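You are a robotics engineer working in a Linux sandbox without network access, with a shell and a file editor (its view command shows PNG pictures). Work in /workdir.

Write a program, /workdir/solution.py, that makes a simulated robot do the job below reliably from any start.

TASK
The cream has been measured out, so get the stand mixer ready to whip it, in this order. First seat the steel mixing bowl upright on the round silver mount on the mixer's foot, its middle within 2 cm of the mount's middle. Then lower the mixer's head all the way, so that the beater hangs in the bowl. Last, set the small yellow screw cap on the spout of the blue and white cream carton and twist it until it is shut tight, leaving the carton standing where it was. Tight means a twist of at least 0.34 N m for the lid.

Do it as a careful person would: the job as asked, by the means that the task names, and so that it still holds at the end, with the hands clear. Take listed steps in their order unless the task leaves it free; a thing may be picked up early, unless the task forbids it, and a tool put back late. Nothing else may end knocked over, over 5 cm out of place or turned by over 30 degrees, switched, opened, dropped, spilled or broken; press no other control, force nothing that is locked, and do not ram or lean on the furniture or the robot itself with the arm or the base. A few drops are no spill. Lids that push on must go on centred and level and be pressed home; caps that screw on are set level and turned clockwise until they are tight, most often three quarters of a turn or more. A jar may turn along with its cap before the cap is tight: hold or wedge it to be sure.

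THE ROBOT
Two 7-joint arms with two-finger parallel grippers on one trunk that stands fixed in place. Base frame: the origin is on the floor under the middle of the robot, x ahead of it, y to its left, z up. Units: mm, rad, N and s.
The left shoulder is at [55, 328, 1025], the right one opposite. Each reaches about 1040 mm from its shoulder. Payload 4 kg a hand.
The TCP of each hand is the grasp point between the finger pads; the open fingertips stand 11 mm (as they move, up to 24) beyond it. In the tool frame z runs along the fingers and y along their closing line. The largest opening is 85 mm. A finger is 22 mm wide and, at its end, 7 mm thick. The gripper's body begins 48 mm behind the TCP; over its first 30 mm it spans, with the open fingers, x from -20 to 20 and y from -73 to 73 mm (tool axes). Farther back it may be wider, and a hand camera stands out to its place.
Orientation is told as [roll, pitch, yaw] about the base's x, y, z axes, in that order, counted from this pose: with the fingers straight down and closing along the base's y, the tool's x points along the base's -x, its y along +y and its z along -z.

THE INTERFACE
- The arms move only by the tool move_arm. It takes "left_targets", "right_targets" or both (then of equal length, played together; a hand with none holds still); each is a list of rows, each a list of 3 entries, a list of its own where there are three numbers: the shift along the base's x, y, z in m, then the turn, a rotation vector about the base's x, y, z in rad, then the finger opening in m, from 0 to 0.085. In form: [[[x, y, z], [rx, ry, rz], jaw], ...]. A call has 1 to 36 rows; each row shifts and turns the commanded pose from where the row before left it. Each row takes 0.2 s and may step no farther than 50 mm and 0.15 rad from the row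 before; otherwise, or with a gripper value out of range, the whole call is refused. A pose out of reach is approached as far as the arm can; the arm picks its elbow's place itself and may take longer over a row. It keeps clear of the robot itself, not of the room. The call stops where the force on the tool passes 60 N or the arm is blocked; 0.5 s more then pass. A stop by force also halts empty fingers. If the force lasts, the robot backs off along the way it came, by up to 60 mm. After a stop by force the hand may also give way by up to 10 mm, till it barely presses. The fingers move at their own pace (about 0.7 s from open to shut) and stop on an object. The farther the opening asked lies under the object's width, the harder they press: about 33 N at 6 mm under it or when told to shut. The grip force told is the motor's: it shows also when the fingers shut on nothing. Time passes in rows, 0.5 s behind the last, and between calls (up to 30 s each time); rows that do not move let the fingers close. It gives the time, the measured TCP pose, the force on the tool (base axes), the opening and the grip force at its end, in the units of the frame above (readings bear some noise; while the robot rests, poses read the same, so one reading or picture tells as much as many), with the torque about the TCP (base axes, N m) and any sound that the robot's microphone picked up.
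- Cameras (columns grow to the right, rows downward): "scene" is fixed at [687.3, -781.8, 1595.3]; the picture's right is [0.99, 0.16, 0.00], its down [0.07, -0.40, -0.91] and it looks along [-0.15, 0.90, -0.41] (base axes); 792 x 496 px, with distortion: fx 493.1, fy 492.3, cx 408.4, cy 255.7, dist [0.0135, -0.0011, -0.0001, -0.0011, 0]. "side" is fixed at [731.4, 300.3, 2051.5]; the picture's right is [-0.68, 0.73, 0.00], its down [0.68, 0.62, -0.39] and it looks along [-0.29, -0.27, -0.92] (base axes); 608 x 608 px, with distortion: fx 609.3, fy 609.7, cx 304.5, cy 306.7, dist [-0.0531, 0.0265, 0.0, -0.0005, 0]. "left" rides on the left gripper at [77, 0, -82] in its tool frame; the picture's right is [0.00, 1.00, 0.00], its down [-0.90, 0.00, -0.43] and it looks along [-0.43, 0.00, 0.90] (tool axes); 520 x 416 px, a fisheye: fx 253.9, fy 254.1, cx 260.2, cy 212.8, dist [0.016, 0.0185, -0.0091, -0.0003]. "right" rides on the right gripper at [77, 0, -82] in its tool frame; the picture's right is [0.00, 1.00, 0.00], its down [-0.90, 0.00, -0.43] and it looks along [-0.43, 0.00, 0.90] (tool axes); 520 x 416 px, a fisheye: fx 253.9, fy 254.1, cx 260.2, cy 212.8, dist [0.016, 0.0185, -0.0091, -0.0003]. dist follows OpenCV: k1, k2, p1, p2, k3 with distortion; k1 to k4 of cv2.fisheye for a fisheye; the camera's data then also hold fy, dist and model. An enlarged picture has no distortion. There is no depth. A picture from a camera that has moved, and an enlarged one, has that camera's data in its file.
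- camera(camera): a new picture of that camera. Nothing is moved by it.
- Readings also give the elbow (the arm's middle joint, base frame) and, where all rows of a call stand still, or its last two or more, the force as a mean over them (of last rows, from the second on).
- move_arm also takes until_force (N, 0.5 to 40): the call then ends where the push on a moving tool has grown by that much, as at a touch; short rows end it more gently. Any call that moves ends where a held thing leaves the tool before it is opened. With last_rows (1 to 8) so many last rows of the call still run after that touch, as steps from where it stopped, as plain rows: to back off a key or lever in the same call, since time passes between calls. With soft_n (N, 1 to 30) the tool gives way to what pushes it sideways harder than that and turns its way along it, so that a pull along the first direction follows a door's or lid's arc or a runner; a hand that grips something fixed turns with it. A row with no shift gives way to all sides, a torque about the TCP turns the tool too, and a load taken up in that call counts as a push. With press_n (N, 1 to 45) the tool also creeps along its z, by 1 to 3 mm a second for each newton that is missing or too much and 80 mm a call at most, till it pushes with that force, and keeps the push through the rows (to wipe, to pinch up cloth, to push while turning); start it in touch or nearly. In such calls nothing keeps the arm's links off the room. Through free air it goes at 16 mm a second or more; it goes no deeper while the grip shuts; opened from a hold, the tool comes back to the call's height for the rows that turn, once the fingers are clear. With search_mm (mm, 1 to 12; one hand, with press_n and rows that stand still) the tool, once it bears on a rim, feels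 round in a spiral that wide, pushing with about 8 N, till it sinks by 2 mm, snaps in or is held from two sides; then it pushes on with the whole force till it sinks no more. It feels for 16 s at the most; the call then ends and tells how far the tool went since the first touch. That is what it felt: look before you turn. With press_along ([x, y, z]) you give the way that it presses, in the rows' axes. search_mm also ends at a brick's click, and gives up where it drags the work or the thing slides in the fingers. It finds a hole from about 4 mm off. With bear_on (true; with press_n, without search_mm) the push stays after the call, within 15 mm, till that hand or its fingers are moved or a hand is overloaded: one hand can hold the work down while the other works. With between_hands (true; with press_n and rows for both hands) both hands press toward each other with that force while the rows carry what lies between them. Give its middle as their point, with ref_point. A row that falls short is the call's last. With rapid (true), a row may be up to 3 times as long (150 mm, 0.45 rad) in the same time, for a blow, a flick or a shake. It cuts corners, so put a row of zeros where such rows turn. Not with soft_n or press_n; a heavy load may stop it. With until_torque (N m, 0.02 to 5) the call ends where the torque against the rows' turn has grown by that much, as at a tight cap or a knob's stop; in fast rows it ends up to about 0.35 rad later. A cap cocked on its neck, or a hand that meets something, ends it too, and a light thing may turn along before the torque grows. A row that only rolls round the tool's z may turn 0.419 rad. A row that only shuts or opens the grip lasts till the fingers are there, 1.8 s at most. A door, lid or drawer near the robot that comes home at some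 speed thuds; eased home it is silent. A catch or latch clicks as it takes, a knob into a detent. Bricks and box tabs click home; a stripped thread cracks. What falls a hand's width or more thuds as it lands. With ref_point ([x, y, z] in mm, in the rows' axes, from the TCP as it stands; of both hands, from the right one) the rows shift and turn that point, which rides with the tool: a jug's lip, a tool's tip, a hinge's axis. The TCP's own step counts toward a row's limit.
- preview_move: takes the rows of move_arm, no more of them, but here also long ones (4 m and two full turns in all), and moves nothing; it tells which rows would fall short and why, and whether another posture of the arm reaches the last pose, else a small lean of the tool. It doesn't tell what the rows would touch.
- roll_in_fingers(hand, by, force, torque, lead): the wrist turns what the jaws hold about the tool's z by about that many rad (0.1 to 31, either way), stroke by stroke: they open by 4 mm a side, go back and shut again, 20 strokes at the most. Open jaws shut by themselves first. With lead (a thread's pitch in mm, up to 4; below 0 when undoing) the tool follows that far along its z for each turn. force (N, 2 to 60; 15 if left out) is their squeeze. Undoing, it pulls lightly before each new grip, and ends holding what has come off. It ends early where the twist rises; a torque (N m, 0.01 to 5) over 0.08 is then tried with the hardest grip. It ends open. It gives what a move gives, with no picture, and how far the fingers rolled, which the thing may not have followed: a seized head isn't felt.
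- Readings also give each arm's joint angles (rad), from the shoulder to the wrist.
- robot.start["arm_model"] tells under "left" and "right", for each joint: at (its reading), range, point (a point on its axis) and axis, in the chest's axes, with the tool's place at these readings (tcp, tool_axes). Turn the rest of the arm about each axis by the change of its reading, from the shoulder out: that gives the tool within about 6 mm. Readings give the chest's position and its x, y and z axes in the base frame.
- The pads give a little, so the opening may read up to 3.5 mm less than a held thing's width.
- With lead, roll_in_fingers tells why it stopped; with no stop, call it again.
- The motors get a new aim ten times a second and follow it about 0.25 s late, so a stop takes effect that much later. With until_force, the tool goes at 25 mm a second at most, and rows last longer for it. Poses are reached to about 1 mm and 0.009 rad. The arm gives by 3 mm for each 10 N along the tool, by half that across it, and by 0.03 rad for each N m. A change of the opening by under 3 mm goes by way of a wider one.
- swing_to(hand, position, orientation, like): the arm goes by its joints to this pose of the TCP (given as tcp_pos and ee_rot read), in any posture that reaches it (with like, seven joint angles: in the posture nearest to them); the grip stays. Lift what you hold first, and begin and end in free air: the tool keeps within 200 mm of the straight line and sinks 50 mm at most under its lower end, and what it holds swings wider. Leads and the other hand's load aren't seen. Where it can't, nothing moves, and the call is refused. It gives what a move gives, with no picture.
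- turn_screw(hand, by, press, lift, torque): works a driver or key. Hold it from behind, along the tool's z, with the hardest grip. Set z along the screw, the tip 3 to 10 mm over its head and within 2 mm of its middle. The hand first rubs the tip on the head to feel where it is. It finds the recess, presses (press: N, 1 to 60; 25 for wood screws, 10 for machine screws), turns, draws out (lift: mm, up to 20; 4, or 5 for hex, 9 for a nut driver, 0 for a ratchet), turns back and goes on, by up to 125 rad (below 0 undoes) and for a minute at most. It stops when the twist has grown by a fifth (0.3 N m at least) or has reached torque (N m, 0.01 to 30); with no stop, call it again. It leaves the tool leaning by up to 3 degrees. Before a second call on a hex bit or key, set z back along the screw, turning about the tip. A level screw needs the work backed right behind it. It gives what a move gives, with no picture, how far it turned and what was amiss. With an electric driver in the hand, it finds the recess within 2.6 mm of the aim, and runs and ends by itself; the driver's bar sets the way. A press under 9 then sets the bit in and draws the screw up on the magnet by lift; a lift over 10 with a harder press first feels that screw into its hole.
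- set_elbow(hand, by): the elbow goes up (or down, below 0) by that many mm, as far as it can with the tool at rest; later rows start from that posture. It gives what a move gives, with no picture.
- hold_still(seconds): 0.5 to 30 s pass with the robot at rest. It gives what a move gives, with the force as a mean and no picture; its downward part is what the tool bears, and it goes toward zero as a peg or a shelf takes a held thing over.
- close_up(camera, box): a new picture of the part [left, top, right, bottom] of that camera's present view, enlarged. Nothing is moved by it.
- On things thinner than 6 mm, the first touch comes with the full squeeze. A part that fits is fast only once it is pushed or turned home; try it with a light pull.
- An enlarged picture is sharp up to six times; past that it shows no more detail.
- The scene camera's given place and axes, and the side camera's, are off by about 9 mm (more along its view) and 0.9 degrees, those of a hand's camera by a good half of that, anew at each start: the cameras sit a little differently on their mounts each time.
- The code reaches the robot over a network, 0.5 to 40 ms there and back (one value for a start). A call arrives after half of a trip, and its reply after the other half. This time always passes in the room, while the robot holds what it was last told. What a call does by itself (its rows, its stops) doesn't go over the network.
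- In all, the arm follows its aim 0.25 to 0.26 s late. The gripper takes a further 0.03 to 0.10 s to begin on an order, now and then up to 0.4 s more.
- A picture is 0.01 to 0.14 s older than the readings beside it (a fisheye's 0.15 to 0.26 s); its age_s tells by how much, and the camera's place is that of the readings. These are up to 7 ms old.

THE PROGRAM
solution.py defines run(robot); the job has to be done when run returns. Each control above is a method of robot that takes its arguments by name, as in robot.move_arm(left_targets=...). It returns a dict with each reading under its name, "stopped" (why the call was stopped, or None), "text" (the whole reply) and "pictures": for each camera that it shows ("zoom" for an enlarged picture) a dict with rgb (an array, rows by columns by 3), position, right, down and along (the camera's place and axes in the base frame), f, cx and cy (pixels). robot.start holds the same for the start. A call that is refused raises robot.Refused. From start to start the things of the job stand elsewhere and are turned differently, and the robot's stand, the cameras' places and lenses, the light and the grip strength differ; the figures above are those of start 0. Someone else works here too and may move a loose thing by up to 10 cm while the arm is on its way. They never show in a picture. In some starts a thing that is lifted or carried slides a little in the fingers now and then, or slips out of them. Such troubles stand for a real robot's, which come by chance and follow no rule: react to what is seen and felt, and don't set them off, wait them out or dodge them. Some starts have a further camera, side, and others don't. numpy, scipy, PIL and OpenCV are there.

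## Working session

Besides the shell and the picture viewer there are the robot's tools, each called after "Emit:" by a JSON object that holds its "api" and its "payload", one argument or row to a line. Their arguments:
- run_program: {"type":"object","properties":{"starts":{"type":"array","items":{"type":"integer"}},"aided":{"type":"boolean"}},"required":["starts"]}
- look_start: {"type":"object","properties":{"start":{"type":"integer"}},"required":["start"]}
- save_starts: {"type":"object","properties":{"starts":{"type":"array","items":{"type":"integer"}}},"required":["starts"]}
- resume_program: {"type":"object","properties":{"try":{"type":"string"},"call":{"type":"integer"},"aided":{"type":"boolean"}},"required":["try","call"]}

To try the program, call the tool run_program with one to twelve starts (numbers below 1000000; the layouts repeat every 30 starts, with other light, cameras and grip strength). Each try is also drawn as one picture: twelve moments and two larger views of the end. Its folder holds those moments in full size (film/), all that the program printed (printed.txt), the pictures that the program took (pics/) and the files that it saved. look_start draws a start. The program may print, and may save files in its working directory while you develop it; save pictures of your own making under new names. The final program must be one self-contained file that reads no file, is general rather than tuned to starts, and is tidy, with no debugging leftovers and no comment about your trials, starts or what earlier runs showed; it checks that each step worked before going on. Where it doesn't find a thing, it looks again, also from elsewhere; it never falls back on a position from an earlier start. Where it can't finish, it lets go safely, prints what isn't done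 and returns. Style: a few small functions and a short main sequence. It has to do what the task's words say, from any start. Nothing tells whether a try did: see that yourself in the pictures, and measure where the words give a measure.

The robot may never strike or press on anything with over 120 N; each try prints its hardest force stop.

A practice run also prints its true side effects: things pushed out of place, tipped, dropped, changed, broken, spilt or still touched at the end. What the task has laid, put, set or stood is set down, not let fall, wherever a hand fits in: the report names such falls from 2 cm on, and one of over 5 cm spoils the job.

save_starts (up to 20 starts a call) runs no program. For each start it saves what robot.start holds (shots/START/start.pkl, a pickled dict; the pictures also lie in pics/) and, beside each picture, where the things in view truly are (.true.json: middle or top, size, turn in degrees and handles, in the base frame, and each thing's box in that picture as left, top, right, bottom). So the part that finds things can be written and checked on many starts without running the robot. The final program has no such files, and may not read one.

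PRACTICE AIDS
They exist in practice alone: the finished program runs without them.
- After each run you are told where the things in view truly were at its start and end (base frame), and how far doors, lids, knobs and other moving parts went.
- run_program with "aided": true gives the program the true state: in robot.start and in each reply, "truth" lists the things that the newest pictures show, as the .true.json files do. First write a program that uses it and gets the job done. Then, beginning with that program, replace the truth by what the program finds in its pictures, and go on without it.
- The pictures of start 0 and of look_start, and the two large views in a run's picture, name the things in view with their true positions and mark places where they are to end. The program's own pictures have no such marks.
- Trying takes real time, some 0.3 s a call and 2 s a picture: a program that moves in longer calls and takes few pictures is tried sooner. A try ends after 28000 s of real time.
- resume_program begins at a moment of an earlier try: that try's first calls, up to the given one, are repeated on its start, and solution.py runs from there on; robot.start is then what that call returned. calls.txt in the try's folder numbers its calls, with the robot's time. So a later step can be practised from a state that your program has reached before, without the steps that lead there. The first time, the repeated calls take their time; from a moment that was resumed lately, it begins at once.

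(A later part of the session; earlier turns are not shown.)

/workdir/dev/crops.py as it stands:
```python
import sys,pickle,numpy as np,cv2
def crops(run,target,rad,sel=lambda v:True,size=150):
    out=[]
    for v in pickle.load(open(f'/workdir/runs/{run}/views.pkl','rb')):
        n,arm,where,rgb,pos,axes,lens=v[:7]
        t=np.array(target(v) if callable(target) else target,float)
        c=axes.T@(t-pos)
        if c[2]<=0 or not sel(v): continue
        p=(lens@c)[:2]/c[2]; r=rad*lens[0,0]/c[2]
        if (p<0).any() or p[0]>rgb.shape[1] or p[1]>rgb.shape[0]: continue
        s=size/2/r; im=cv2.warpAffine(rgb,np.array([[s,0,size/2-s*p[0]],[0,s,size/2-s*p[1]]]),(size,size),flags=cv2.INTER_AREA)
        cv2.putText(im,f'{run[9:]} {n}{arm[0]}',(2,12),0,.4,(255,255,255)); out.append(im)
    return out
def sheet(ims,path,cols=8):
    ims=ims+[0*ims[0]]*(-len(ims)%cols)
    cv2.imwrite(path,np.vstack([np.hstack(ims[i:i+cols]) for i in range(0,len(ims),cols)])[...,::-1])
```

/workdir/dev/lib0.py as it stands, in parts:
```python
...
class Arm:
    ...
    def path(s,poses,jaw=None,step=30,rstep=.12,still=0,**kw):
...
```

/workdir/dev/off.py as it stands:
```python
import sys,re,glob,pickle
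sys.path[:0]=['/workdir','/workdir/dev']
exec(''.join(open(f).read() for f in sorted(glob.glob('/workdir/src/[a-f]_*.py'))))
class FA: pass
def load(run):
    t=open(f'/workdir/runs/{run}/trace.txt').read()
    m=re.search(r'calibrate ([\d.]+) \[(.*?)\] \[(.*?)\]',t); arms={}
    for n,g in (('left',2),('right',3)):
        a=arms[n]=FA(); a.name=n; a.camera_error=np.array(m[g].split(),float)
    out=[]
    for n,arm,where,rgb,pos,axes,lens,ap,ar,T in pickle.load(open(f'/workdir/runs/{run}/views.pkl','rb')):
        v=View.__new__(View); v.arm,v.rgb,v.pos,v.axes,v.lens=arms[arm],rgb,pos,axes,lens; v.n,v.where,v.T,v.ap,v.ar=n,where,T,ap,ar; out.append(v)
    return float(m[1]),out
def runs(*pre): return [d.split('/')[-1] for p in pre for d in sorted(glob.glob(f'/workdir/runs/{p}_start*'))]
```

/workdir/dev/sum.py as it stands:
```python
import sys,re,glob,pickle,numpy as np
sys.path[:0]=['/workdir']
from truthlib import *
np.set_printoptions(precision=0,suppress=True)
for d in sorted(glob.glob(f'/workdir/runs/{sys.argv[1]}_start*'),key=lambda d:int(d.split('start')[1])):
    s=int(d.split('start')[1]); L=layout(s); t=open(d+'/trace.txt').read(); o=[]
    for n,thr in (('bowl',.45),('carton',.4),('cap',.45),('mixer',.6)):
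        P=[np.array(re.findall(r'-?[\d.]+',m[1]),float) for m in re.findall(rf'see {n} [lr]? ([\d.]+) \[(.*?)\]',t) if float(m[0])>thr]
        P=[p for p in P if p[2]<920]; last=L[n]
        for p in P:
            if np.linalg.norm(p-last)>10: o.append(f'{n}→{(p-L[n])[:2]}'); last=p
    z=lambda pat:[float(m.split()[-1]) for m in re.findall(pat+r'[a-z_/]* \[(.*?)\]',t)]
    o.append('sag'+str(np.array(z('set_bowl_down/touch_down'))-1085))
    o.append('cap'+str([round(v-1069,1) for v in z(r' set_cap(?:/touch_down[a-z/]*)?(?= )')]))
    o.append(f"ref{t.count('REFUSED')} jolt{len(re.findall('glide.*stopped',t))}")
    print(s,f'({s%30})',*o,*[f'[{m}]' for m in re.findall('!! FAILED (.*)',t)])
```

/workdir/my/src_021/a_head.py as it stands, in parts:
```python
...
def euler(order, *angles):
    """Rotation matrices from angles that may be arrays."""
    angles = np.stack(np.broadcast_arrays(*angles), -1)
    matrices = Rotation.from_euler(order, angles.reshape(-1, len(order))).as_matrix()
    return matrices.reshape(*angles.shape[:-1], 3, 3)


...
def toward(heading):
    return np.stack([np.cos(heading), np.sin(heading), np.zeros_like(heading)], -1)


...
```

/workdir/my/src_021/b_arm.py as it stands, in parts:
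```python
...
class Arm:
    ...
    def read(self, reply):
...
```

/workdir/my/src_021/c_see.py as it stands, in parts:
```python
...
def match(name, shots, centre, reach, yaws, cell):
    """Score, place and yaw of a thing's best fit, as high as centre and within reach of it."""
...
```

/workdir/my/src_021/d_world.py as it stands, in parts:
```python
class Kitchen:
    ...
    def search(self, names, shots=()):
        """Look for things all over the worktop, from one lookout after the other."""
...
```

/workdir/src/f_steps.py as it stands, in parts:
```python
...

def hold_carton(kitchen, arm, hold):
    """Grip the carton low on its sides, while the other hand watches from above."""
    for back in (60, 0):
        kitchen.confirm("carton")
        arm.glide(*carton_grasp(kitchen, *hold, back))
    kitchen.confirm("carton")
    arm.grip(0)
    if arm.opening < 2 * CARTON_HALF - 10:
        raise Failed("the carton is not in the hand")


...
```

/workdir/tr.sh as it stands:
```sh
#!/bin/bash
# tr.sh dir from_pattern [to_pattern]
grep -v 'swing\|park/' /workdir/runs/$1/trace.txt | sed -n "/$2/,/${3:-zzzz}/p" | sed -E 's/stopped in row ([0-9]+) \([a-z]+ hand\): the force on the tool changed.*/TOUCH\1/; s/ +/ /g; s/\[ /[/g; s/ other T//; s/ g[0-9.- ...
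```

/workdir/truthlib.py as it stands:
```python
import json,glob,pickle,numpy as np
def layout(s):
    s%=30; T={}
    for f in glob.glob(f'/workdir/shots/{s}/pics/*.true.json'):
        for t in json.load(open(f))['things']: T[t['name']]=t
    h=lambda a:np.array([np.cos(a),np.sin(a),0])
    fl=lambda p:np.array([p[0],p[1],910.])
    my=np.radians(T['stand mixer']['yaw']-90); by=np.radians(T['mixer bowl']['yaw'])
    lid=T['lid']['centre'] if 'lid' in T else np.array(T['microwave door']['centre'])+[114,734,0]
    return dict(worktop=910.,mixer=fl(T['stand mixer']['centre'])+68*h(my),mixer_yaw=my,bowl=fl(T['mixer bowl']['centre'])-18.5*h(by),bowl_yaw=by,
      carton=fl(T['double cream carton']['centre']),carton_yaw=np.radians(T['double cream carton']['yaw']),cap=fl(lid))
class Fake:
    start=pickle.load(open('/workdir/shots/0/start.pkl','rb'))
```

Emit:
{"api": "run_program", "payload": {
  "starts": [140,141,142,143,144,147,148,149,152,154,157,161]
}}

```text
start 140: the program ran to its end; ended at 557 s after 342 calls; force stops 0; side effects: none; picture: runs/022_start140/film.png
truly, at the start (base frame, mm): mixer bowl middle [498.0, -294.0, 985.0], turned 90.0 degrees; stand mixer middle [688.0, -30.0, 1022.0], turned -90.0 degrees; stand mixer head middle [784.0, -30.0, 1272.0], turned to 50.0 degrees (shut 0.0, open 50.0); double cream carton middle [543.0, 242.0, 976.0], turned 177.0 degrees; microwave door middle [606.0, -544.0, 1061.0], turned to 0.0 degrees (shut 0.0, open 100.0); stand mixer beater middle [614.0, -30.0, 1234.0], turned to 0.0 degrees (shut 0.0, open 180.0); lid middle [720.0, 190.0, 915.0], turned 90.0 degrees
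truly, at the end (base frame, mm): mixer bowl middle [607.0, -19.0, 1026.0], turned 125.0 degrees; stand mixer middle [688.0, -30.0, 1022.0], turned -90.0 degrees; stand mixer head middle [699.0, -30.0, 1196.0], turned to -0.0 degrees (shut 0.0, open 50.0); double cream carton middle [540.0, 242.0, 976.0], turned 179.0 degrees; microwave door middle [606.0, -544.0, 1061.0], turned to 0.0 degrees (shut 0.0, open 100.0)
truly, parts that move: stand mixer head turns from 0 (shut) to 50 (open) degrees: 50 at the start, -0 to 50 on the way, -0 at the end; microwave door turns from 0 (shut) to 100 (open) degrees: 0 at the start, 0 to 0 on the way, 0 at the end; stand mixer beater turns from 0 (shut) to 180 (open) degrees: 0 at the start, 0 to 0 on the way, 0 at the end; microwave time dial turns from 0 (shut) to 330 (open) degrees: -0 at the start, -0 to -0 on the way, -0 at the end; microwave turntable turns from 0 (shut) to 90 (open) degrees: 0 at the start, 0 to 0 on the way, 0 at the end; microwave stop button slides from 0 (shut) to 2 (open) mm: -0 at the start, -0 to -0 on the way, -0 at the end; microwave start button slides from 0 (shut) to 2 (open) mm: -0 at the start, -0 to -0 on the way, -0 at the end; stand mixer speed dial turns from 0 (shut) to 120 (open) degrees: 0 at the start, 0 to 0 on the way, 0 at the end
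Trouble: the bowl did not get to the mount
The bowl is seated, 4 mm from the mount's middle.
The head is down.
The cap is tight: 0.48 N m after 265 degrees.

start 141: the program ran to its end; ended at 641 s after 385 calls; force stops 0; side effects: none; picture: runs/022_start141/film.png
truly, at the start (base frame, mm): mixer bowl middle [515.0, -173.0, 985.0], turned 90.0 degrees; stand mixer middle [688.0, 70.0, 1022.0], turned -90.0 degrees; stand mixer head middle [784.0, 70.0, 1272.0], turned to 50.0 degrees (shut 0.0, open 50.0); double cream carton middle [469.0, 240.0, 976.0], turned 176.0 degrees; microwave door middle [606.0, -444.0, 1061.0], turned to 0.0 degrees (shut 0.0, open 100.0); stand mixer beater middle [614.0, 70.0, 1234.0], turned to 0.0 degrees (shut 0.0, open 180.0); lid middle [720.0, 290.0, 915.0], turned 90.0 degrees; microwave time dial middle [581.0, -688.0, 1067.0], turned to -0.0 degrees (shut 0.0, open 330.0); microwave stop button middle [590.0, -666.0, 959.0], slid to -0.0 (shut 0.0, open 2.0)
truly, at the end (base frame, mm): mixer bowl middle [601.0, 69.0, 1026.0], turned 170.0 degrees; stand mixer middle [688.0, 70.0, 1022.0], turned -90.0 degrees; stand mixer head middle [699.0, 70.0, 1196.0], turned to -0.0 degrees (shut 0.0, open 50.0); double cream carton middle [468.0, 240.0, 976.0], turned 178.0 degrees; microwave door middle [606.0, -444.0, 1061.0], turned to 0.0 degrees (shut 0.0, open 100.0); lid middle [468.0, 240.0, 1041.0], turned -116.0 degrees
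truly, parts that move: stand mixer head turns from 0 (shut) to 50 (open) degrees: 50 at the start, -0 to 50 on the way, -0 at the end; microwave door turns from 0 (shut) to 100 (open) degrees: 0 at the start, 0 to 0 on the way, 0 at the end; stand mixer beater turns from 0 (shut) to 180 (open) degrees: 0 at the start, 0 to 0 on the way, 0 at the end; microwave time dial turns from 0 (shut) to 330 (open) degrees: -0 at the start, -0 to -0 on the way, -0 at the end; microwave stop button slides from 0 (shut) to 2 (open) mm: -0 at the start, -0 to -0 on the way, -0 at the end; microwave turntable turns from 0 (shut) to 90 (open) degrees: 0 at the start, 0 to 0 on the way, 0 at the end; tap spout turns from 0 (shut) to 60 (open) degrees: 0 at the start, 0 to 0 on the way, 0 at the end; tap lever turns from 0 (shut) to 40 (open) degrees: -0 at the start, -0 to -0 on the way, -0 at the end
The bowl is seated, 4 mm from the mount's middle.
The head is down.
Trouble: something has slipped out of the right hand
The cap is tight: 0.51 N m after 265 degrees.

start 142: the program ran to its end; ended at 462 s after 278 calls; force stops 0; side effects: none; picture: runs/022_start142/film.png
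truly, at the start (base frame, mm): mixer bowl middle [498.0, -300.0, 985.0], turned 90.0 degrees; stand mixer middle [688.0, -30.0, 1022.0], turned -90.0 degrees; stand mixer head middle [784.0, -30.0, 1272.0], turned to 50.0 degrees (shut 0.0, open 50.0); double cream carton middle [729.0, 255.0, 976.0], turned -90.0 degrees; microwave door middle [606.0, -544.0, 1061.0], turned to 0.0 degrees (shut 0.0, open 100.0); stand mixer beater middle [614.0, -30.0, 1234.0], turned to 0.0 degrees (shut 0.0, open 180.0); lid middle [720.0, 190.0, 915.0], turned 90.0 degrees
truly, at the end (base frame, mm): mixer bowl middle [606.0, -20.0, 1026.0], turned 131.0 degrees; stand mixer middle [688.0, -30.0, 1022.0], turned -90.0 degrees; stand mixer head middle [699.0, -30.0, 1196.0], turned to -0.0 degrees (shut 0.0, open 50.0); double cream carton middle [730.0, 255.0, 976.0], turned -85.0 degrees; microwave door middle [606.0, -544.0, 1061.0], turned to 0.0 degrees (shut 0.0, open 100.0)
truly, parts that move: stand mixer head turns from 0 (shut) to 50 (open) degrees: 50 at the start, -0 to 50 on the way, -0 at the end; microwave door turns from 0 (shut) to 100 (open) degrees: 0 at the start, 0 to 0 on the way, 0 at the end; stand mixer beater turns from 0 (shut) to 180 (open) degrees: 0 at the start, 0 to 0 on the way, 0 at the end; microwave time dial turns from 0 (shut) to 330 (open) degrees: -0 at the start, -0 to -0 on the way, -0 at the end; microwave turntable turns from 0 (shut) to 90 (open) degrees: 0 at the start, 0 to 0 on the way, 0 at the end; microwave stop button slides from 0 (shut) to 2 (open) mm: -0 at the start, -0 to -0 on the way, -0 at the end; microwave start button slides from 0 (shut) to 2 (open) mm: -0 at the start, -0 to -0 on the way, -0 at the end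; stand mixer speed dial turns from 0 (shut) to 120 (open) degrees: 0 at the start, 0 to 0 on the way, 0 at the end
The bowl is seated, 6 mm from the mount's middle.
The head is down.
The cap is tight: 0.47 N m after 265 degrees.

start 143: the program ran to its end; ended at 516 s after 321 calls; force stops 0; side effects: none; picture: runs/022_start143/film.png
truly, at the start (base frame, mm): mixer bowl middle [600.0, -290.0, 985.0], turned 90.0 degrees; stand mixer middle [788.0, -30.0, 1022.0], turned -90.0 degrees; stand mixer head middle [884.0, -30.0, 1272.0], turned to 50.0 degrees (shut 0.0, open 50.0); double cream carton middle [707.0, 234.0, 976.0], turned 59.0 degrees; microwave door middle [706.0, -544.0, 1061.0], turned to 0.0 degrees (shut 0.0, open 100.0)
truly, at the end (base frame, mm): mixer bowl middle [705.0, -17.0, 1026.0], turned 132.0 degrees; stand mixer middle [788.0, -30.0, 1022.0], turned -90.0 degrees; stand mixer head middle [799.0, -30.0, 1196.0], turned to -0.0 degrees (shut 0.0, open 50.0); double cream carton middle [707.0, 234.0, 976.0], turned 60.0 degrees
truly, parts that move: stand mixer head turns from 0 (shut) to 50 (open) degrees: 50 at the start, -0 to 50 on the way, -0 at the end; microwave door turns from 0 (shut) to 100 (open) degrees: 0 at the start, 0 to 0 on the way, 0 at the end; stand mixer beater turns from 0 (shut) to 180 (open) degrees: 0 at the start, 0 to 0 on the way, 0 at the end; microwave turntable turns from 0 (shut) to 90 (open) degrees: 0 at the start, 0 to 0 on the way, 0 at the end; microwave time dial turns from 0 (shut) to 330 (open) degrees: -0 at the start, -0 to -0 on the way, -0 at the end; microwave stop button slides from 0 (shut) to 2 (open) mm: -0 at the start, -0 to -0 on the way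, -0 at the end; stand mixer speed dial turns from 0 (shut) to 120 (open) degrees: 0 at the start, 0 to 0 on the way, 0 at the end; microwave start button slides from 0 (shut) to 2 (open) mm: -0 at the start, -0 to -0 on the way, -0 at the end
The bowl is seated, 2 mm from the mount's middle.
The head is down.
The cap is tight: 0.50 N m after 265 degrees.

start 144: the program ran to its end; ended at 482 s after 296 calls; force stops 0; side effects: none; picture: runs/022_start144/film.png
truly, at the start (base frame, mm): mixer bowl middle [565.0, -323.0, 985.0], turned 90.0 degrees; stand mixer middle [738.0, -80.0, 1022.0], turned -90.0 degrees; stand mixer head middle [834.0, -80.0, 1272.0], turned to 50.0 degrees (shut 0.0, open 50.0); double cream carton middle [825.0, 208.0, 976.0], turned -7.0 degrees; microwave door middle [656.0, -594.0, 1061.0], turned to 0.0 degrees (shut 0.0, open 100.0); stand mixer beater middle [664.0, -80.0, 1234.0], turned to 0.0 degrees (shut 0.0, open 180.0)
truly, at the end (base frame, mm): mixer bowl middle [658.0, -68.0, 1026.0], turned 137.0 degrees; stand mixer middle [738.0, -80.0, 1022.0], turned -90.0 degrees; stand mixer head middle [749.0, -80.0, 1196.0], turned to -0.0 degrees (shut 0.0, open 50.0); double cream carton middle [825.0, 210.0, 976.0], turned -2.0 degrees
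truly, parts that move: stand mixer head turns from 0 (shut) to 50 (open) degrees: 50 at the start, -0 to 50 on the way, -0 at the end; microwave door turns from 0 (shut) to 100 (open) degrees: 0 at the start, 0 to 0 on the way, 0 at the end; stand mixer beater turns from 0 (shut) to 180 (open) degrees: 0 at the start, 0 to 0 on the way, 0 at the end; microwave turntable turns from 0 (shut) to 90 (open) degrees: 0 at the start, 0 to 0 on the way, 0 at the end; microwave time dial turns from 0 (shut) to 330 (open) degrees: -0 at the start, -0 to -0 on the way, -0 at the end; microwave stop button slides from 0 (shut) to 2 (open) mm: -0 at the start, -0 to -0 on the way, -0 at the end; stand mixer speed dial turns from 0 (shut) to 120 (open) degrees: 0 at the start, 0 to 0 on the way, 0 at the end; microwave start button slides from 0 (shut) to 2 (open) mm: -0 at the start, -0 to -0 on the way, -0 at the end
The bowl is seated, 6 mm from the mount's middle.
The head is down.
The cap is tight: 0.46 N m after 265 degrees.

start 147: the program ran to its end; ended at 466 s after 278 calls; force stops 0; side effects: none; picture: runs/022_start147/film.png
truly, at the start (base frame, mm): mixer bowl middle [515.0, -273.0, 985.0], turned 90.0 degrees; stand mixer middle [688.0, -30.0, 1022.0], turned -90.0 degrees; stand mixer head middle [784.0, -30.0, 1272.0], turned to 50.0 degrees (shut 0.0, open 50.0); double cream carton middle [518.0, 275.0, 976.0], turned -42.0 degrees; microwave door middle [606.0, -544.0, 1061.0], turned to 0.0 degrees (shut 0.0, open 100.0); stand mixer beater middle [614.0, -30.0, 1234.0], turned to 0.0 degrees (shut 0.0, open 180.0); lid middle [720.0, 190.0, 915.0], turned 90.0 degrees
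truly, at the end (base frame, mm): mixer bowl middle [607.0, -20.0, 1026.0], turned 130.0 degrees; stand mixer middle [688.0, -30.0, 1022.0], turned -90.0 degrees; stand mixer head middle [699.0, -30.0, 1196.0], turned to -0.0 degrees (shut 0.0, open 50.0); double cream carton middle [518.0, 274.0, 976.0], turned -39.0 degrees; microwave door middle [606.0, -544.0, 1061.0], turned to 0.0 degrees (shut 0.0, open 100.0); lid middle [518.0, 274.0, 1041.0], turned -149.0 degrees
truly, parts that move: stand mixer head turns from 0 (shut) to 50 (open) degrees: 50 at the start, -0 to 50 on the way, -0 at the end; microwave door turns from 0 (shut) to 100 (open) degrees: 0 at the start, 0 to 0 on the way, 0 at the end; stand mixer beater turns from 0 (shut) to 180 (open) degrees: 0 at the start, 0 to 0 on the way, 0 at the end; stand mixer speed dial turns from 0 (shut) to 120 (open) degrees: 0 at the start, 0 to 0 on the way, 0 at the end; microwave turntable turns from 0 (shut) to 90 (open) degrees: 0 at the start, 0 to 0 on the way, 0 at the end; microwave time dial turns from 0 (shut) to 330 (open) degrees: -0 at the start, -0 to -0 on the way, -0 at the end; microwave stop button slides from 0 (shut) to 2 (open) mm: -0 at the start, -0 to -0 on the way, -0 at the end; microwave start button slides from 0 (shut) to 2 (open) mm: -0 at the start, -0 to -0 on the way, -0 at the end
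The bowl is seated, 4 mm from the mount's middle.
The head is down.
The cap is tight: 0.49 N m after 265 degrees.

start 148: the program ran to its end; ended at 288 s after 155 calls; force stops 0; side effects: none; picture: runs/022_start148/film.png
truly, at the start (base frame, mm): mixer bowl middle [465.0, -223.0, 985.0], turned 90.0 degrees; stand mixer middle [710.0, -33.0, 1022.0], turned 0.0 degrees; stand mixer head middle [710.0, 63.0, 1272.0], turned to 49.9 degrees (shut 0.0, open 50.0); double cream carton middle [463.0, 266.0, 976.0], turned -130.0 degrees; microwave door middle [556.0, -494.0, 1061.0], turned to 0.0 degrees (shut 0.0, open 100.0); lid middle [670.0, 240.0, 915.0], turned 90.0 degrees; stand mixer beater middle [710.0, -107.0, 1234.0], turned to 0.0 degrees (shut 0.0, open 180.0); microwave turntable middle [737.0, -502.0, 958.0], turned to 0.0 degrees (shut 0.0, open 90.0); microwave time dial middle [531.0, -738.0, 1067.0], turned to -0.0 degrees (shut 0.0, open 330.0); microwave stop button middle [540.0, -716.0, 959.0], slid to -0.0 (shut 0.0, open 2.0)
truly, at the end (base frame, mm): mixer bowl middle [724.0, -99.0, 1026.0], turned 46.0 degrees; stand mixer middle [710.0, -33.0, 1022.0], turned 0.0 degrees; stand mixer head middle [710.0, 63.0, 1272.0], turned to 49.8 degrees (shut 0.0, open 50.0); double cream carton middle [463.0, 266.0, 976.0], turned -130.0 degrees; microwave door middle [556.0, -494.0, 1061.0], turned to 0.0 degrees (shut 0.0, open 100.0); microwave time dial middle [531.0, -738.0, 1067.0], turned to -0.0 degrees (shut 0.0, open 330.0)
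truly, parts that move: stand mixer head turns from 0 (shut) to 50 (open) degrees: 49.9 at the start, 49.8 to 49.9 on the way, 49.8 at the end; microwave door turns from 0 (shut) to 100 (open) degrees: 0 at the start, 0 to 0 on the way, 0 at the end; stand mixer beater turns from 0 (shut) to 180 (open) degrees: 0 at the start, 0 to 0 on the way, 0 at the end; microwave turntable turns from 0 (shut) to 90 (open) degrees: 0 at the start, 0 to 0 on the way, 0 at the end; microwave time dial turns from 0 (shut) to 330 (open) degrees: -0 at the start, -0 to -0 on the way, -0 at the end; microwave stop button slides from 0 (shut) to 2 (open) mm: -0 at the start, -0 to -0 on the way, -0 at the end; stand mixer speed dial turns from 0 (shut) to 120 (open) degrees: 0 at the start, 0 to 0 on the way, 0 at the end
Trouble: the bowl is not where it was expected
Trouble: the bowl is not where it was expected
Trouble: the bowl is not where it was expected
Trouble: the bowl is not where it was expected
Not done: seating the bowl, lowering the head, capping the carton, clearing the hands

start 149: the program ran to its end; ended at 467 s after 278 calls; force stops 0; side effects: none; picture: runs/022_start149/film.png
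truly, at the start (base frame, mm): mixer bowl middle [501.0, -243.0, 985.0], turned 90.0 degrees; stand mixer middle [768.0, -24.0, 1022.0], turned 1.0 degrees; stand mixer head middle [767.0, 72.0, 1272.0], turned to 49.9 degrees (shut 0.0, open 50.0); double cream carton middle [605.0, 295.0, 976.0], turned 37.0 degrees; microwave door middle [606.0, -494.0, 1061.0], turned to 0.0 degrees (shut 0.0, open 100.0); lid middle [720.0, 240.0, 915.0], turned 90.0 degrees
truly, at the end (base frame, mm): mixer bowl middle [781.0, -85.0, 1026.0], turned 46.0 degrees; stand mixer middle [768.0, -24.0, 1022.0], turned 1.0 degrees; stand mixer head middle [768.0, -13.0, 1196.0], turned to -0.0 degrees (shut 0.0, open 50.0); double cream carton middle [605.0, 297.0, 976.0], turned 42.0 degrees; microwave door middle [606.0, -494.0, 1061.0], turned to 0.0 degrees (shut 0.0, open 100.0)
truly, parts that move: stand mixer head turns from 0 (shut) to 50 (open) degrees: 49.9 at the start, -0 to 49.9 on the way, -0 at the end; microwave door turns from 0 (shut) to 100 (open) degrees: 0 at the start, 0 to 0 on the way, 0 at the end; stand mixer beater turns from 0 (shut) to 180 (open) degrees: 0 at the start, 0 to 0 on the way, 0 at the end; microwave time dial turns from 0 (shut) to 330 (open) degrees: -0 at the start, -0 to -0 on the way, -0 at the end; microwave stop button slides from 0 (shut) to 2 (open) mm: -0 at the start, -0 to -0 on the way, -0 at the end; microwave turntable turns from 0 (shut) to 90 (open) degrees: 0 at the start, 0 to 0 on the way, 0 at the end; microwave start button slides from 0 (shut) to 2 (open) mm: -0 at the start, -0 to -0 on the way, -0 at the end; stand mixer speed dial turns from 0 (shut) to 120 (open) degrees: 0 at the start, 0 to 0 on the way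, 0 at the end
The bowl is seated, 6 mm from the mount's middle.
The head is down.
The cap is tight: 0.49 N m after 265 degrees.

start 152: the program ran to its end; ended at 511 s after 309 calls; force stops 0; side effects: none; picture: runs/022_start152/film.png
truly, at the start (base frame, mm): mixer bowl middle [515.0, -323.0, 985.0], turned 90.0 degrees; stand mixer middle [688.0, -80.0, 1022.0], turned -90.0 degrees; stand mixer head middle [784.0, -80.0, 1272.0], turned to 50.0 degrees (shut 0.0, open 50.0); double cream carton middle [801.0, 118.0, 976.0], turned -134.0 degrees; microwave door middle [606.0, -594.0, 1061.0], turned to 0.0 degrees (shut 0.0, open 100.0); stand mixer beater middle [614.0, -80.0, 1234.0], turned to 0.0 degrees (shut 0.0, open 180.0)
truly, at the end (base frame, mm): mixer bowl middle [607.0, -72.0, 1026.0], turned 134.0 degrees; stand mixer middle [688.0, -80.0, 1022.0], turned -90.0 degrees; stand mixer head middle [699.0, -80.0, 1196.0], turned to -0.0 degrees (shut 0.0, open 50.0); double cream carton middle [801.0, 117.0, 976.0], turned -134.0 degrees; microwave door middle [606.0, -594.0, 1061.0], turned to 0.0 degrees (shut 0.0, open 100.0)
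truly, parts that move: stand mixer head turns from 0 (shut) to 50 (open) degrees: 50 at the start, -0 to 50 on the way, -0 at the end; microwave door turns from 0 (shut) to 100 (open) degrees: 0 at the start, 0 to 0 on the way, 0 at the end; stand mixer beater turns from 0 (shut) to 180 (open) degrees: 0 at the start, 0 to 0 on the way, 0 at the end; microwave turntable turns from 0 (shut) to 90 (open) degrees: 0 at the start, 0 to 0 on the way, 0 at the end; microwave time dial turns from 0 (shut) to 330 (open) degrees: -0 at the start, -0 to -0 on the way, -0 at the end; microwave stop button slides from 0 (shut) to 2 (open) mm: -0 at the start, -0 to -0 on the way, -0 at the end; microwave start button slides from 0 (shut) to 2 (open) mm: -0 at the start, -0 to -0 on the way, -0 at the end; stand mixer speed dial turns from 0 (shut) to 120 (open) degrees: 0 at the start, 0 to 0 on the way, 0 at the end
The bowl is seated, 6 mm from the mount's middle.
The head is down.
The cap is tight: 0.50 N m after 265 degrees.

start 154: the program ran to its end; ended at 499 s after 303 calls; force stops 0; side effects: none; picture: runs/022_start154/film.png
truly, at the start (base frame, mm): mixer bowl middle [551.0, -306.0, 985.0], turned 90.0 degrees; stand mixer middle [680.0, -35.0, 1022.0], turned -90.0 degrees; stand mixer head middle [776.0, -35.0, 1272.0], turned to 49.9 degrees (shut 0.0, open 50.0); double cream carton middle [781.0, 233.0, 977.0], turned 5.0 degrees; microwave door middle [656.0, -594.0, 1061.0], turned to 0.0 degrees (shut 0.0, open 100.0); stand mixer beater middle [606.0, -35.0, 1234.0], turned to 0.0 degrees (shut 0.0, open 180.0)
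truly, at the end (base frame, mm): mixer bowl middle [600.0, -20.0, 1026.0], turned 129.0 degrees; stand mixer middle [680.0, -35.0, 1022.0], turned -90.0 degrees; stand mixer head middle [691.0, -35.0, 1196.0], turned to -0.0 degrees (shut 0.0, open 50.0); double cream carton middle [781.0, 232.0, 977.0], turned 6.0 degrees
truly, parts that move: stand mixer head turns from 0 (shut) to 50 (open) degrees: 49.9 at the start, -0 to 49.9 on the way, -0 at the end; microwave door turns from 0 (shut) to 100 (open) degrees: 0 at the start, 0 to 0 on the way, 0 at the end; stand mixer beater turns from 0 (shut) to 180 (open) degrees: 0 at the start, 0 to 0 on the way, 0 at the end; stand mixer speed dial turns from 0 (shut) to 120 (open) degrees: 0 at the start, 0 to 0 on the way, 0 at the end; microwave turntable turns from 0 (shut) to 90 (open) degrees: 0 at the start, 0 to 0 on the way, 0 at the end; microwave time dial turns from 0 (shut) to 330 (open) degrees: -0 at the start, -0 to -0 on the way, -0 at the end; microwave stop button slides from 0 (shut) to 2 (open) mm: -0 at the start, -0 to -0 on the way, -0 at the end; tap spout turns from 0 (shut) to 60 (open) degrees: 0 at the start, 0 to 0 on the way, 0 at the end
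The bowl is seated, 3 mm from the mount's middle.
The head is down.
The cap is tight: 0.54 N m after 265 degrees.

start 157: the program ran to its end; ended at 478 s after 298 calls; force stops 0; side effects: none; picture: runs/022_start157/film.png
truly, at the start (base frame, mm): mixer bowl middle [565.0, -323.0, 985.0], turned 90.0 degrees; stand mixer middle [738.0, -80.0, 1022.0], turned -90.0 degrees; stand mixer head middle [834.0, -80.0, 1272.0], turned to 50.0 degrees (shut 0.0, open 50.0); double cream carton middle [802.0, 227.0, 977.0], turned 144.0 degrees; microwave door middle [656.0, -594.0, 1061.0], turned to 0.0 degrees (shut 0.0, open 100.0); stand mixer beater middle [664.0, -80.0, 1234.0], turned to 0.0 degrees (shut 0.0, open 180.0)
truly, at the end (base frame, mm): mixer bowl middle [658.0, -70.0, 1026.0], turned 131.0 degrees; stand mixer middle [738.0, -80.0, 1022.0], turned -90.0 degrees; stand mixer head middle [749.0, -80.0, 1196.0], turned to -0.0 degrees (shut 0.0, open 50.0); double cream carton middle [803.0, 226.0, 977.0], turned 143.0 degrees
truly, parts that move: stand mixer head turns from 0 (shut) to 50 (open) degrees: 50 at the start, -0 to 50 on the way, -0 at the end; microwave door turns from 0 (shut) to 100 (open) degrees: 0 at the start, 0 to 0 on the way, 0 at the end; stand mixer beater turns from 0 (shut) to 180 (open) degrees: 0 at the start, 0 to 0 on the way, 0 at the end; stand mixer speed dial turns from 0 (shut) to 120 (open) degrees: 0 at the start, 0 to 0 on the way, 0 at the end; microwave turntable turns from 0 (shut) to 90 (open) degrees: 0 at the start, 0 to 0 on the way, 0 at the end; microwave time dial turns from 0 (shut) to 330 (open) degrees: -0 at the start, -0 to -0 on the way, -0 at the end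; microwave stop button slides from 0 (shut) to 2 (open) mm: -0 at the start, -0 to -0 on the way, -0 at the end; microwave start button slides from 0 (shut) to 2 (open) mm: -0 at the start, -0 to -0 on the way, -0 at the end
The bowl is seated, 4 mm from the mount's middle.
The head is down.
The cap is tight: 0.49 N m after 265 degrees.

start 161: the program ran to its end; ended at 516 s after 306 calls; force stops 0; side effects: none; picture: runs/022_start161/film.png
truly, at the start (base frame, mm): mixer bowl middle [465.0, -323.0, 985.0], turned 90.0 degrees; stand mixer middle [756.0, -30.0, 1022.0], turned -90.0 degrees; stand mixer head middle [852.0, -29.0, 1272.0], turned to 49.9 degrees (shut 0.0, open 50.0); double cream carton middle [611.0, 155.0, 976.0], turned 11.0 degrees; microwave door middle [556.0, -594.0, 1061.0], turned to 0.0 degrees (shut 0.0, open 100.0); lid middle [670.0, 140.0, 915.0], turned 90.0 degrees; stand mixer beater middle [682.0, -31.0, 1234.0], turned to 0.0 degrees (shut 0.0, open 180.0)
truly, at the end (base frame, mm): mixer bowl middle [675.0, -21.0, 1026.0], turned 154.0 degrees; stand mixer middle [756.0, -30.0, 1022.0], turned -90.0 degrees; stand mixer head middle [767.0, -30.0, 1196.0], turned to -0.0 degrees (shut 0.0, open 50.0); double cream carton middle [607.0, 154.0, 976.0], turned 24.0 degrees; microwave door middle [556.0, -594.0, 1061.0], turned to 0.0 degrees (shut 0.0, open 100.0)
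truly, parts that move: stand mixer head turns from 0 (shut) to 50 (open) degrees: 49.9 at the start, -0 to 49.9 on the way, -0 at the end; microwave door turns from 0 (shut) to 100 (open) degrees: 0 at the start, 0 to 0 on the way, 0 at the end; stand mixer beater turns from 0 (shut) to 180 (open) degrees: 0 at the start, 0 to 0 on the way, 0 at the end; microwave turntable turns from 0 (shut) to 90 (open) degrees: 0 at the start, 0 to 0 on the way, 0 at the end; microwave time dial turns from 0 (shut) to 330 (open) degrees: -0 at the start, -0 to -0 on the way, -0 at the end; stand mixer speed dial turns from 0 (shut) to 120 (open) degrees: 0 at the start, 0 to 0 on the way, 0 at the end; tap spout turns from 0 (shut) to 60 (open) degrees: 0 at the start, 0 to 0 on the way, 0 at the end; tap lever turns from 0 (shut) to 40 (open) degrees: -0 at the start, -0 to -0 on the way, -0 at the end
The bowl is seated, 6 mm from the mount's middle.
The head is down.
The cap is tight: 0.46 N m after 251 degrees.
```

```bash
cd /workdir; python dev/sum.py 022 | cut -c1-230; grep "see bowl\|FAILED" runs/022_start148/trace.txt | head -14; ./tr.sh 022_start140 plan_bowl_pick FAILED | cut -c1-150 | tail -12;  W=150 ./tr.sh 022_start141 plan_cap FAILED | sed -n 1,22p
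cat > my/c2.py <<'E'
import sys; sys.path[:0]=['/workdir','/workdir/dev']
from crops import *
sheet(crops('022_start148',[710,-105,1100],170,lambda v:v[0]>60,size=260)[:4]+crops('022_start149',[768,-95,1100],170,lambda v:v[0]>60,size=260)[:4],'my/b148.png',4)
E
python my/c2.py
```

```text
140 (20) bowl→[ -6. -18.] sag[12.] cap[1.8, -2.6] ref0 jolt2 [something is in the right hand's way] [the bowl did not get to the mount]
141 (21) cap→[-100.  -38.] sag[30.] cap[2.6, -1.8] ref0 jolt2 [something has slipped out of the right hand]
142 (22) sag[17.] cap[2.5, -1.9] ref0 jolt1
143 (23) sag[20.] cap[2.9, -1.4] ref1 jolt1
144 (24) sag[8.] cap[1.7, -2.8] ref1 jolt1
147 (27) sag[17.] cap[0.4, -4.3] ref0 jolt1
148 (28) sag[16.] cap[] ref0 jolt1 [the bowl is not where it was expected] [the bowl is not where it was expected] [the bowl is not where it was expected] [the bowl is not where it was expected]
149 (29) sag[25.] cap[-0.2, -0.1, -4.8] ref0 jolt1
152 (2) sag[32.] cap[2.6, -2.0] ref1 jolt2
154 (4) sag[15.] cap[2.6, 2.4, -2.4] ref0 jolt1
157 (7) sag[16.] cap[2.3, -2.2] ref0 jolt1
161 (11) sag[27.] cap[2.0, 2.2, -3.0] ref0 jolt2
   see bowl  0.86 [ 466.  -242.   910.1] 0 
   see bowl  0.36 [ 452.  -252.   951.1] 0 
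   see bowl r 0.49 [ 466.  -242.   910.1] 0 
   see bowl r 0.65 [ 466.  -242.   910.1] 0 
   see bowl r 0.75 [ 710.  -112.   951.1] 0 
   see bowl r 0.36 [ 712.  -114.   951.1] 0 
   see bowl l 0.17 [ 712.  -112.   951.1] 0 
!! FAILED the bowl is not where it was expected
   see bowl r 0.58 [ 712.  -112.   951.1] 0 
   see bowl r 0.35 [ 712.  -114.   951.1] 0 
   see bowl l 0.19 [ 724.  -112.   951.1] 0 
!! FAILED the bowl is not where it was expected
   see bowl r 0.57 [ 712.  -112.   951.1] 0 
   see bowl r 0.38 [ 712.  -114.   951.1] 0 
#310 504.1 r tighten_cap [536.2 234.6 1062.9] F[0.5 0. 2.4] T[-0.01, -0.01, 0.21] o26.7
 load r F[-0. -0.5 2.5] T[-1. -2. 24.]
#314 508.2 r tighten_cap [535.9 234.9 1062.9] F[0.3 -1.8 3.1] T[-0.05, 0.0, 0.32] o26.7
 load r F[-0.1 -1.4 2.5] T[0. 0. 29.]
#318 512.4 r tighten_cap [535.4 235.1 1062.8] F[-0.3 -1.1 2.3] T[-0.02, 0.0, 0.43] o26.7
 load r F[-0.5 -1. 2.9] T[-1. -2. 44.]
#322 516.5 r tighten_cap [534.9 235.3 1062.8] F[0.6 -0.4 2.9] T[-0.07, -0.03, 0.53] o26.7
 load r F[0.6 0.1 2.1] T[-1. -3. 48.]
#326 520.9 r grip [535.6 235. 1061.3] F[-0.1 -0.4 -0.7] T[0.0, 0.02, -0.02] o38.1
#327 522.8 r move [536. 235.3 1106.7] F[-0.1 0.4 -0.9] T[0.02, -0.02, 0.02] o38.1
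#328 524.4 l grip [539.9 241.4 970.3] F[-0.2 -0.6 0.3] T[0.01, -0.03, 0.03] o85.3
#329 526.9 l move [541.6 318.6 980.7] F[-0.7 0.3 -0.5] T[0.0, 0.0, -0.01] o85.3
 plan_cap right 20.0 twist [45. 80. 60.] hold [-84. 82.] 60.0
#116 237.3 r grip [318.2 -497. 1378.8] F[-0.4 1. 1.1] T[0.03, -0.02, 0.0] o37.8
#117 238.8 l grip [318.5 497.6 1378.4] F[-0.7 0.6 0. ] T[-0.02, 0.04, 0.03] o85.1
#125 257.1 l travel/glide [451.4 392.1 991.3] F[-0.2 0.1 0.4] T[-0.01, 0.0, 0.0] o85.1
#126 258.2 r take_cap/grip [318.2 -497. 1378.9] F[-1.3 0.2 -1.1] T[0.01, 0.0, -0.01] o37.8
#131 275.9 r take_cap/travel/glide [708.3 287. 981.4] F[0. 0.5 0.1] T[0.05, 0.0, 0.0] o37.8
 see cap r 0.91 [718. 291.2 910.6] 0 
 see cap r 0.34 [718. 291.2 910.6] 0 
#134 279.0 r take_cap/glide [708.5 288.6 950.9] F[-0.4 -0.6 -0.7] T[0.01, -0.02, -0.05] o37.8
 see cap r 0.86 [718. 291.2 910.6] 0 
 see cap r 0.32 [718. 291.2 910.6] 0 
#137 281.1 r take_cap [708.3 287.5 949.4] F[0. 0.2 0. ] T[-0.01, 0.0, -0.02] o37.8
#138 284.2 r take_cap/touch_down [708.2 287.8 933.8] F[0.2 0.1 0.6] T[-0.01, -0.02, 0.0] o37.8 TOUCH13
#139 285.4 r take_cap [708. 287.6 936.8] F[0.3 0.5 0.1] T[0.0, 0.0, -0.03] o37.8
#140 286.6 r take_cap/grip [708. 287.6 937. ] F[0.3 0.3 0.4] T[0.03, -0.01, 0.0] o27.3
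#141 289.3 r take_cap/glide [708.6 287.2 981.1] F[0.3 0.4 0.2] T[-0.05, 0.0, 0.01] o27.3
#142 294.2 r carry_cap/glide [621.8 289.5 1027.2] F[-0.2 0.2 -0.7] T[0.0, 0.0, 0.0] o27.3
#143 296.6 r carry_cap/glide [586.4 279.7 1045.5] F[-0.1 -0.3 0.6] T[0.01, -0.01, 0.01] o0.0 heard: thud stopped in row 5 (right hand): the held thing
!! FAILED something has slipped out of the right hand
 plan_cap right 30.0 twist [25. 100. 70.] hold [-84. 82.] 60.0
#198 377.1 r grip [317.7 -497.2 1378.2] F[-0.8 0. -0.1] T[-0.02, -0.01, -0.03] o38.0
#199 378.1 l grip [318.5 497.5 1378.6] F[0.5 0.4 -0.8] T[0.02, 0.0, -0.02] o85.1
```

View /workdir/my/b148.png

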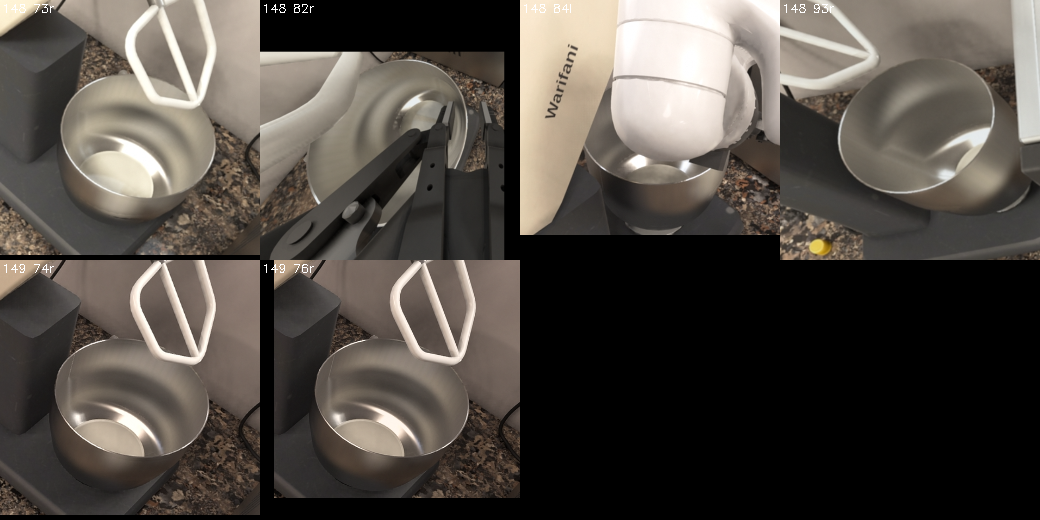

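```bash
cd /workdir && W=150 ./tr.sh 022_start140 plan_bowl_pick FAILED | sed -n 1,16p; grep -h "plan_bowl_pick\|carry the" runs/022_start140/trace.txt; echo; for d in runs/0{18,20,21,22}_*; do echo $(basename $d | cut -c10-) $(grep -h "plan_cap\|left the tool" $d/trace.txt | sed -E 's/.*plan_cap (.).*twist \[ *([0-9]+).*/\1\2/; s/.*left the tool.*/SLIP/'); done | paste -sd' '; python - <<'E'
import json,glob
j=json.load(open('/workdir/shots/0/pics/'+[f.split('/')[-1] for f in glob.glob('/workdir/shots/0/pics/*scene*.true.json')][0])); print(list(j)); print([t for t in j['things'] if 'bowl' in t['name'] or t['name']=='stand mixer']); print({k:v for k,v in j.items() if k!='things'})
E
cat > my/b1.py <<'E'
exec(open('/workdir/dev/off.py').read())
rng=np.random.default_rng(0); o=[]
for r in runs('020','021','022'):
    z,V=load(r); t=open(f'/workdir/runs/{r}/trace.txt').read()
    m=re.search(r'pinch_bowl.*\n *see bowl (.) ([\d.]+) \[(.*?)\]',t)
    if not m: continue
    v=[v for v in V if 'pinch_bowl' in v.where][0]; p=np.array(m[3].split(),float)
    f=[match('bowl',[[v]],p+rng.uniform(25,100)*toward(rng.uniform(0,7)),12,[0],2)[0] for _ in range(25)]
    o.append((float(m[2]),max(f),np.mean(f)))
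o=np.array(o); print(np.sort(o[:,0])[:8],np.sort(o[:,1])[-8:].round(2),o[:,2].mean())
E
python my/b1.py
```

```text
 plan_bowl_pick 2.0 [447. -289.6 910.7]
#43 71.2 r pinch_bowl/grip [354.1 -234.7 1420.3] F[0.3 -0.8 0.4] T[0.0, 0.0, 0.01] o29.7
#46 79.0 r pinch_bowl/travel/glide [500. -411.6 1134.3] F[-0.4 -0.4 0.4] T[0.02, -0.03, -0.01] o29.7
 see bowl r 0.71 [496. -312. 910.7] 0 
#49 82.8 r pinch_bowl/glide [499.3 -410.8 1089.8] F[0.8 0.1 -0.7] T[0.0, -0.01, -0.01] o29.7
#50 85.5 r pinch_bowl/glide [500.3 -411.2 1045. ] F[0.4 -1. 1. ] T[-0.02, -0.04, 0.02] o29.7
#51 87.0 r pinch_bowl/grip [500.5 -410.8 1045.2] F[0.4 1.9 1.1] T[0.09, -0.01, -0.1] o7.8
#52 88.1 r carry_bowl/glide [500.7 -412.6 1047.9] F[0. -1.5 -0.8] T[-0.2, -0.04, -0.07] o7.8 TOUCH2
!! FAILED something is in the right hand's way
 plan_bowl_pick 12.0 [445.5 -257.7 910.7]
#97 149.0 r pinch_bowl/grip [318.1 -497. 1378.7] F[-0.7 0.1 -0.1] T[-0.02, -0.04, 0.02] o29.8
#100 156.3 r pinch_bowl/travel/glide [512.3 -425.9 1135.7] F[-0.7 -0.2 0.3] T[-0.01, 0.02, -0.02] o29.8
 see bowl r 0.71 [492. -330. 910.7] 0 
#103 160.1 r pinch_bowl/glide [512.6 -427.8 1089.9] F[0. 0.5 0.1] T[0.02, -0.03, 0.0] o29.8
#104 162.9 r pinch_bowl/glide [512.6 -426.7 1044.6] F[0.1 0.8 2.1] T[-0.02, 0.14, -0.02] o29.8
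#105 165.1 r pinch_bowl/grip [513.5 -426.6 1044.4] F[-0.7 1. -1.1] T[-0.4, 0.06, 0.03] o7.3
   best carry the bowl ease 21
   plan_bowl_pick 2.0 [ 447.  -289.6  910.7]
   best carry the bowl ease 21
   plan_bowl_pick 12.0 [ 445.5 -257.7  910.7]

16 l10 30 l15 32 l30 33 r40 l45 r25 l45 101 l10 107 l5 111 r45 SLIP l30 l10 l10 115 l15 l20 116 l5 118 l10 l10 91 94 l25 l25 97 l30 98 l10 l10 l10 121 l10 123 r40 125 l5 126 l10 129 l5 130 r35 SLIP r30 132 l20 133 l10 134 l5 135 l5 138 l10 139 l5 140 r35 141 r45 SLIP r25 142 l20 143 l20 144 l30 147 l5 148 149 l5 152 l30 154 l25 157 l30 161 l10
['time_s', 'things']
[{'name': 'mixer bowl', 'centre': [515.0, -223.0, 985.0], 'size': [237.0, 200.0, 150.0], 'yaw': 90.0, 'tilt': 0, 'foot_top_z': [910.0, 1060.0], 'handles': [[515.0, -111.0, 1010.0]], 'box': [287, 387, 397, 514]}, {'name': 'stand mixer', 'centre': [688.0, 20.0, 1022.0], 'size': [254.0, 350.0, 224.0], 'yaw': -90.0, 'tilt': 0, 'foot_top_z': [910.0, 1134.0], 'box': [390, 300, 569, 411]}]
{'time_s': 0.0}
[0.58 0.61 0.62 0.63 0.63 0.63 0.64 0.64] [0.22 0.23 0.23 0.24 0.24 0.25 0.25 0.27] 0.10883892733942378
```

View /workdir/start0/pics/000_side.png

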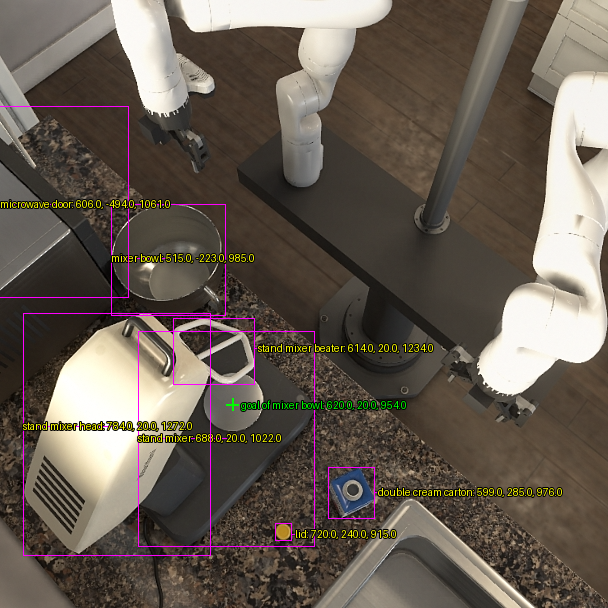

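```bash
cd /workdir && cat > my/s1.py <<'E'
exec(open('/workdir/dev/off.py').read())
np.set_printoptions(precision=1,suppress=True)
P=lambda s:np.array(s.split(),float); rows=[]
for r in runs('020','021','022'):
    t=open(f'/workdir/runs/{r}/trace.txt').read()
    for seg in t.split('plan_cap')[1:]:
        h=re.match(r' (\w+) (\S+) twist \[(.*?)\]',seg); tilt,head,_=P(h[3]); ph=float(h[2])
        g=re.findall(r'take_cap/grip \[(.*?)\]',seg); s=re.search(r'set_cap/touch_down/move \[(.*?)\].*\n.*\n *see cap . \S+ \[(.*?)\]',seg)
        if len(g)<2 or not s: continue
        c=P(re.findall(r'see cap . \S+ \[(.*?)\]',seg[:seg.index('take_cap/touch_down')])[-1])
        a=(c-P(g[1]))@euler('Z',radians(ph)); b=(P(s[2])-P(s[1]))@euler('Z',radians(head))
        rows.append((tilt,r[9:],h[1][0],b-a))
for x in sorted(rows,key=lambda x:x[0]): print(*x,end=' | ')
E
python my/s1.py; cat > my/c3.py <<'E'
import sys,pickle,cv2,numpy as np; sys.path[:0]=['/workdir','/workdir/dev']
from crops import *
ims=[]
for r in ('021_start123','022_start140','022_start141','022_start147','022_start142'):
    V=pickle.load(open(f'/workdir/runs/{r}/views.pkl','rb'))
    v=[v for v in V if 'hold_carton' in v[2] or 'set_cap' in v[2]][-1]
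    im=cv2.resize(v[3],(240,240),interpolation=cv2.INTER_AREA); cv2.putText(im,r,(2,12),0,.4,(255,255,255)); ims.append(im)
sheet(ims,'my/held.png',5)
E
python my/c3.py
```

```text
5.0 125 l [-0.1  1.  -0.1] | 5.0 129 l [-0.2 -0.2  0.2] | 5.0 134 l [-1.3 -0.7 -0.2] | 5.0 135 l [ 0.3 -0.3 -0.3] | 5.0 139 l [-1.5 -0.3 -0.1] | 5.0 147 l [ 0.3 -0.5 -0.2] | 5.0 149 l [0.3 0.7 1. ] | 10.0 121 l [-1.6 -1.2  0.1] | 10.0 126 l [-1.5  0.3  0. ] | 10.0 133 l [-1.   0.1  0. ] | 10.0 138 l [-0.2 -0.3 -0. ] | 10.0 161 l [ 1.6 -1.  -0.3] | 20.0 132 l [-1.1 -0.2  0.1] | 20.0 142 l [-1.6  0.1 -0.3] | 20.0 143 l [-0.5 -0.7 -0.3] | 25.0 141 r [0.4 0.8 0.2] | 25.0 154 l [-0.8  0.8 -0.4] | 30.0 130 r [-1.8 -0.5  0.2] | 30.0 144 l [-0.6  0.4  0. ] | 30.0 152 l [-0.4 -1.3 -0.3] | 30.0 157 l [-1.2  0.5  0. ] | 35.0 140 r [0.  0.2 0.2] | 40.0 123 r [ 0.7 -1.3 -0.1] | 
```

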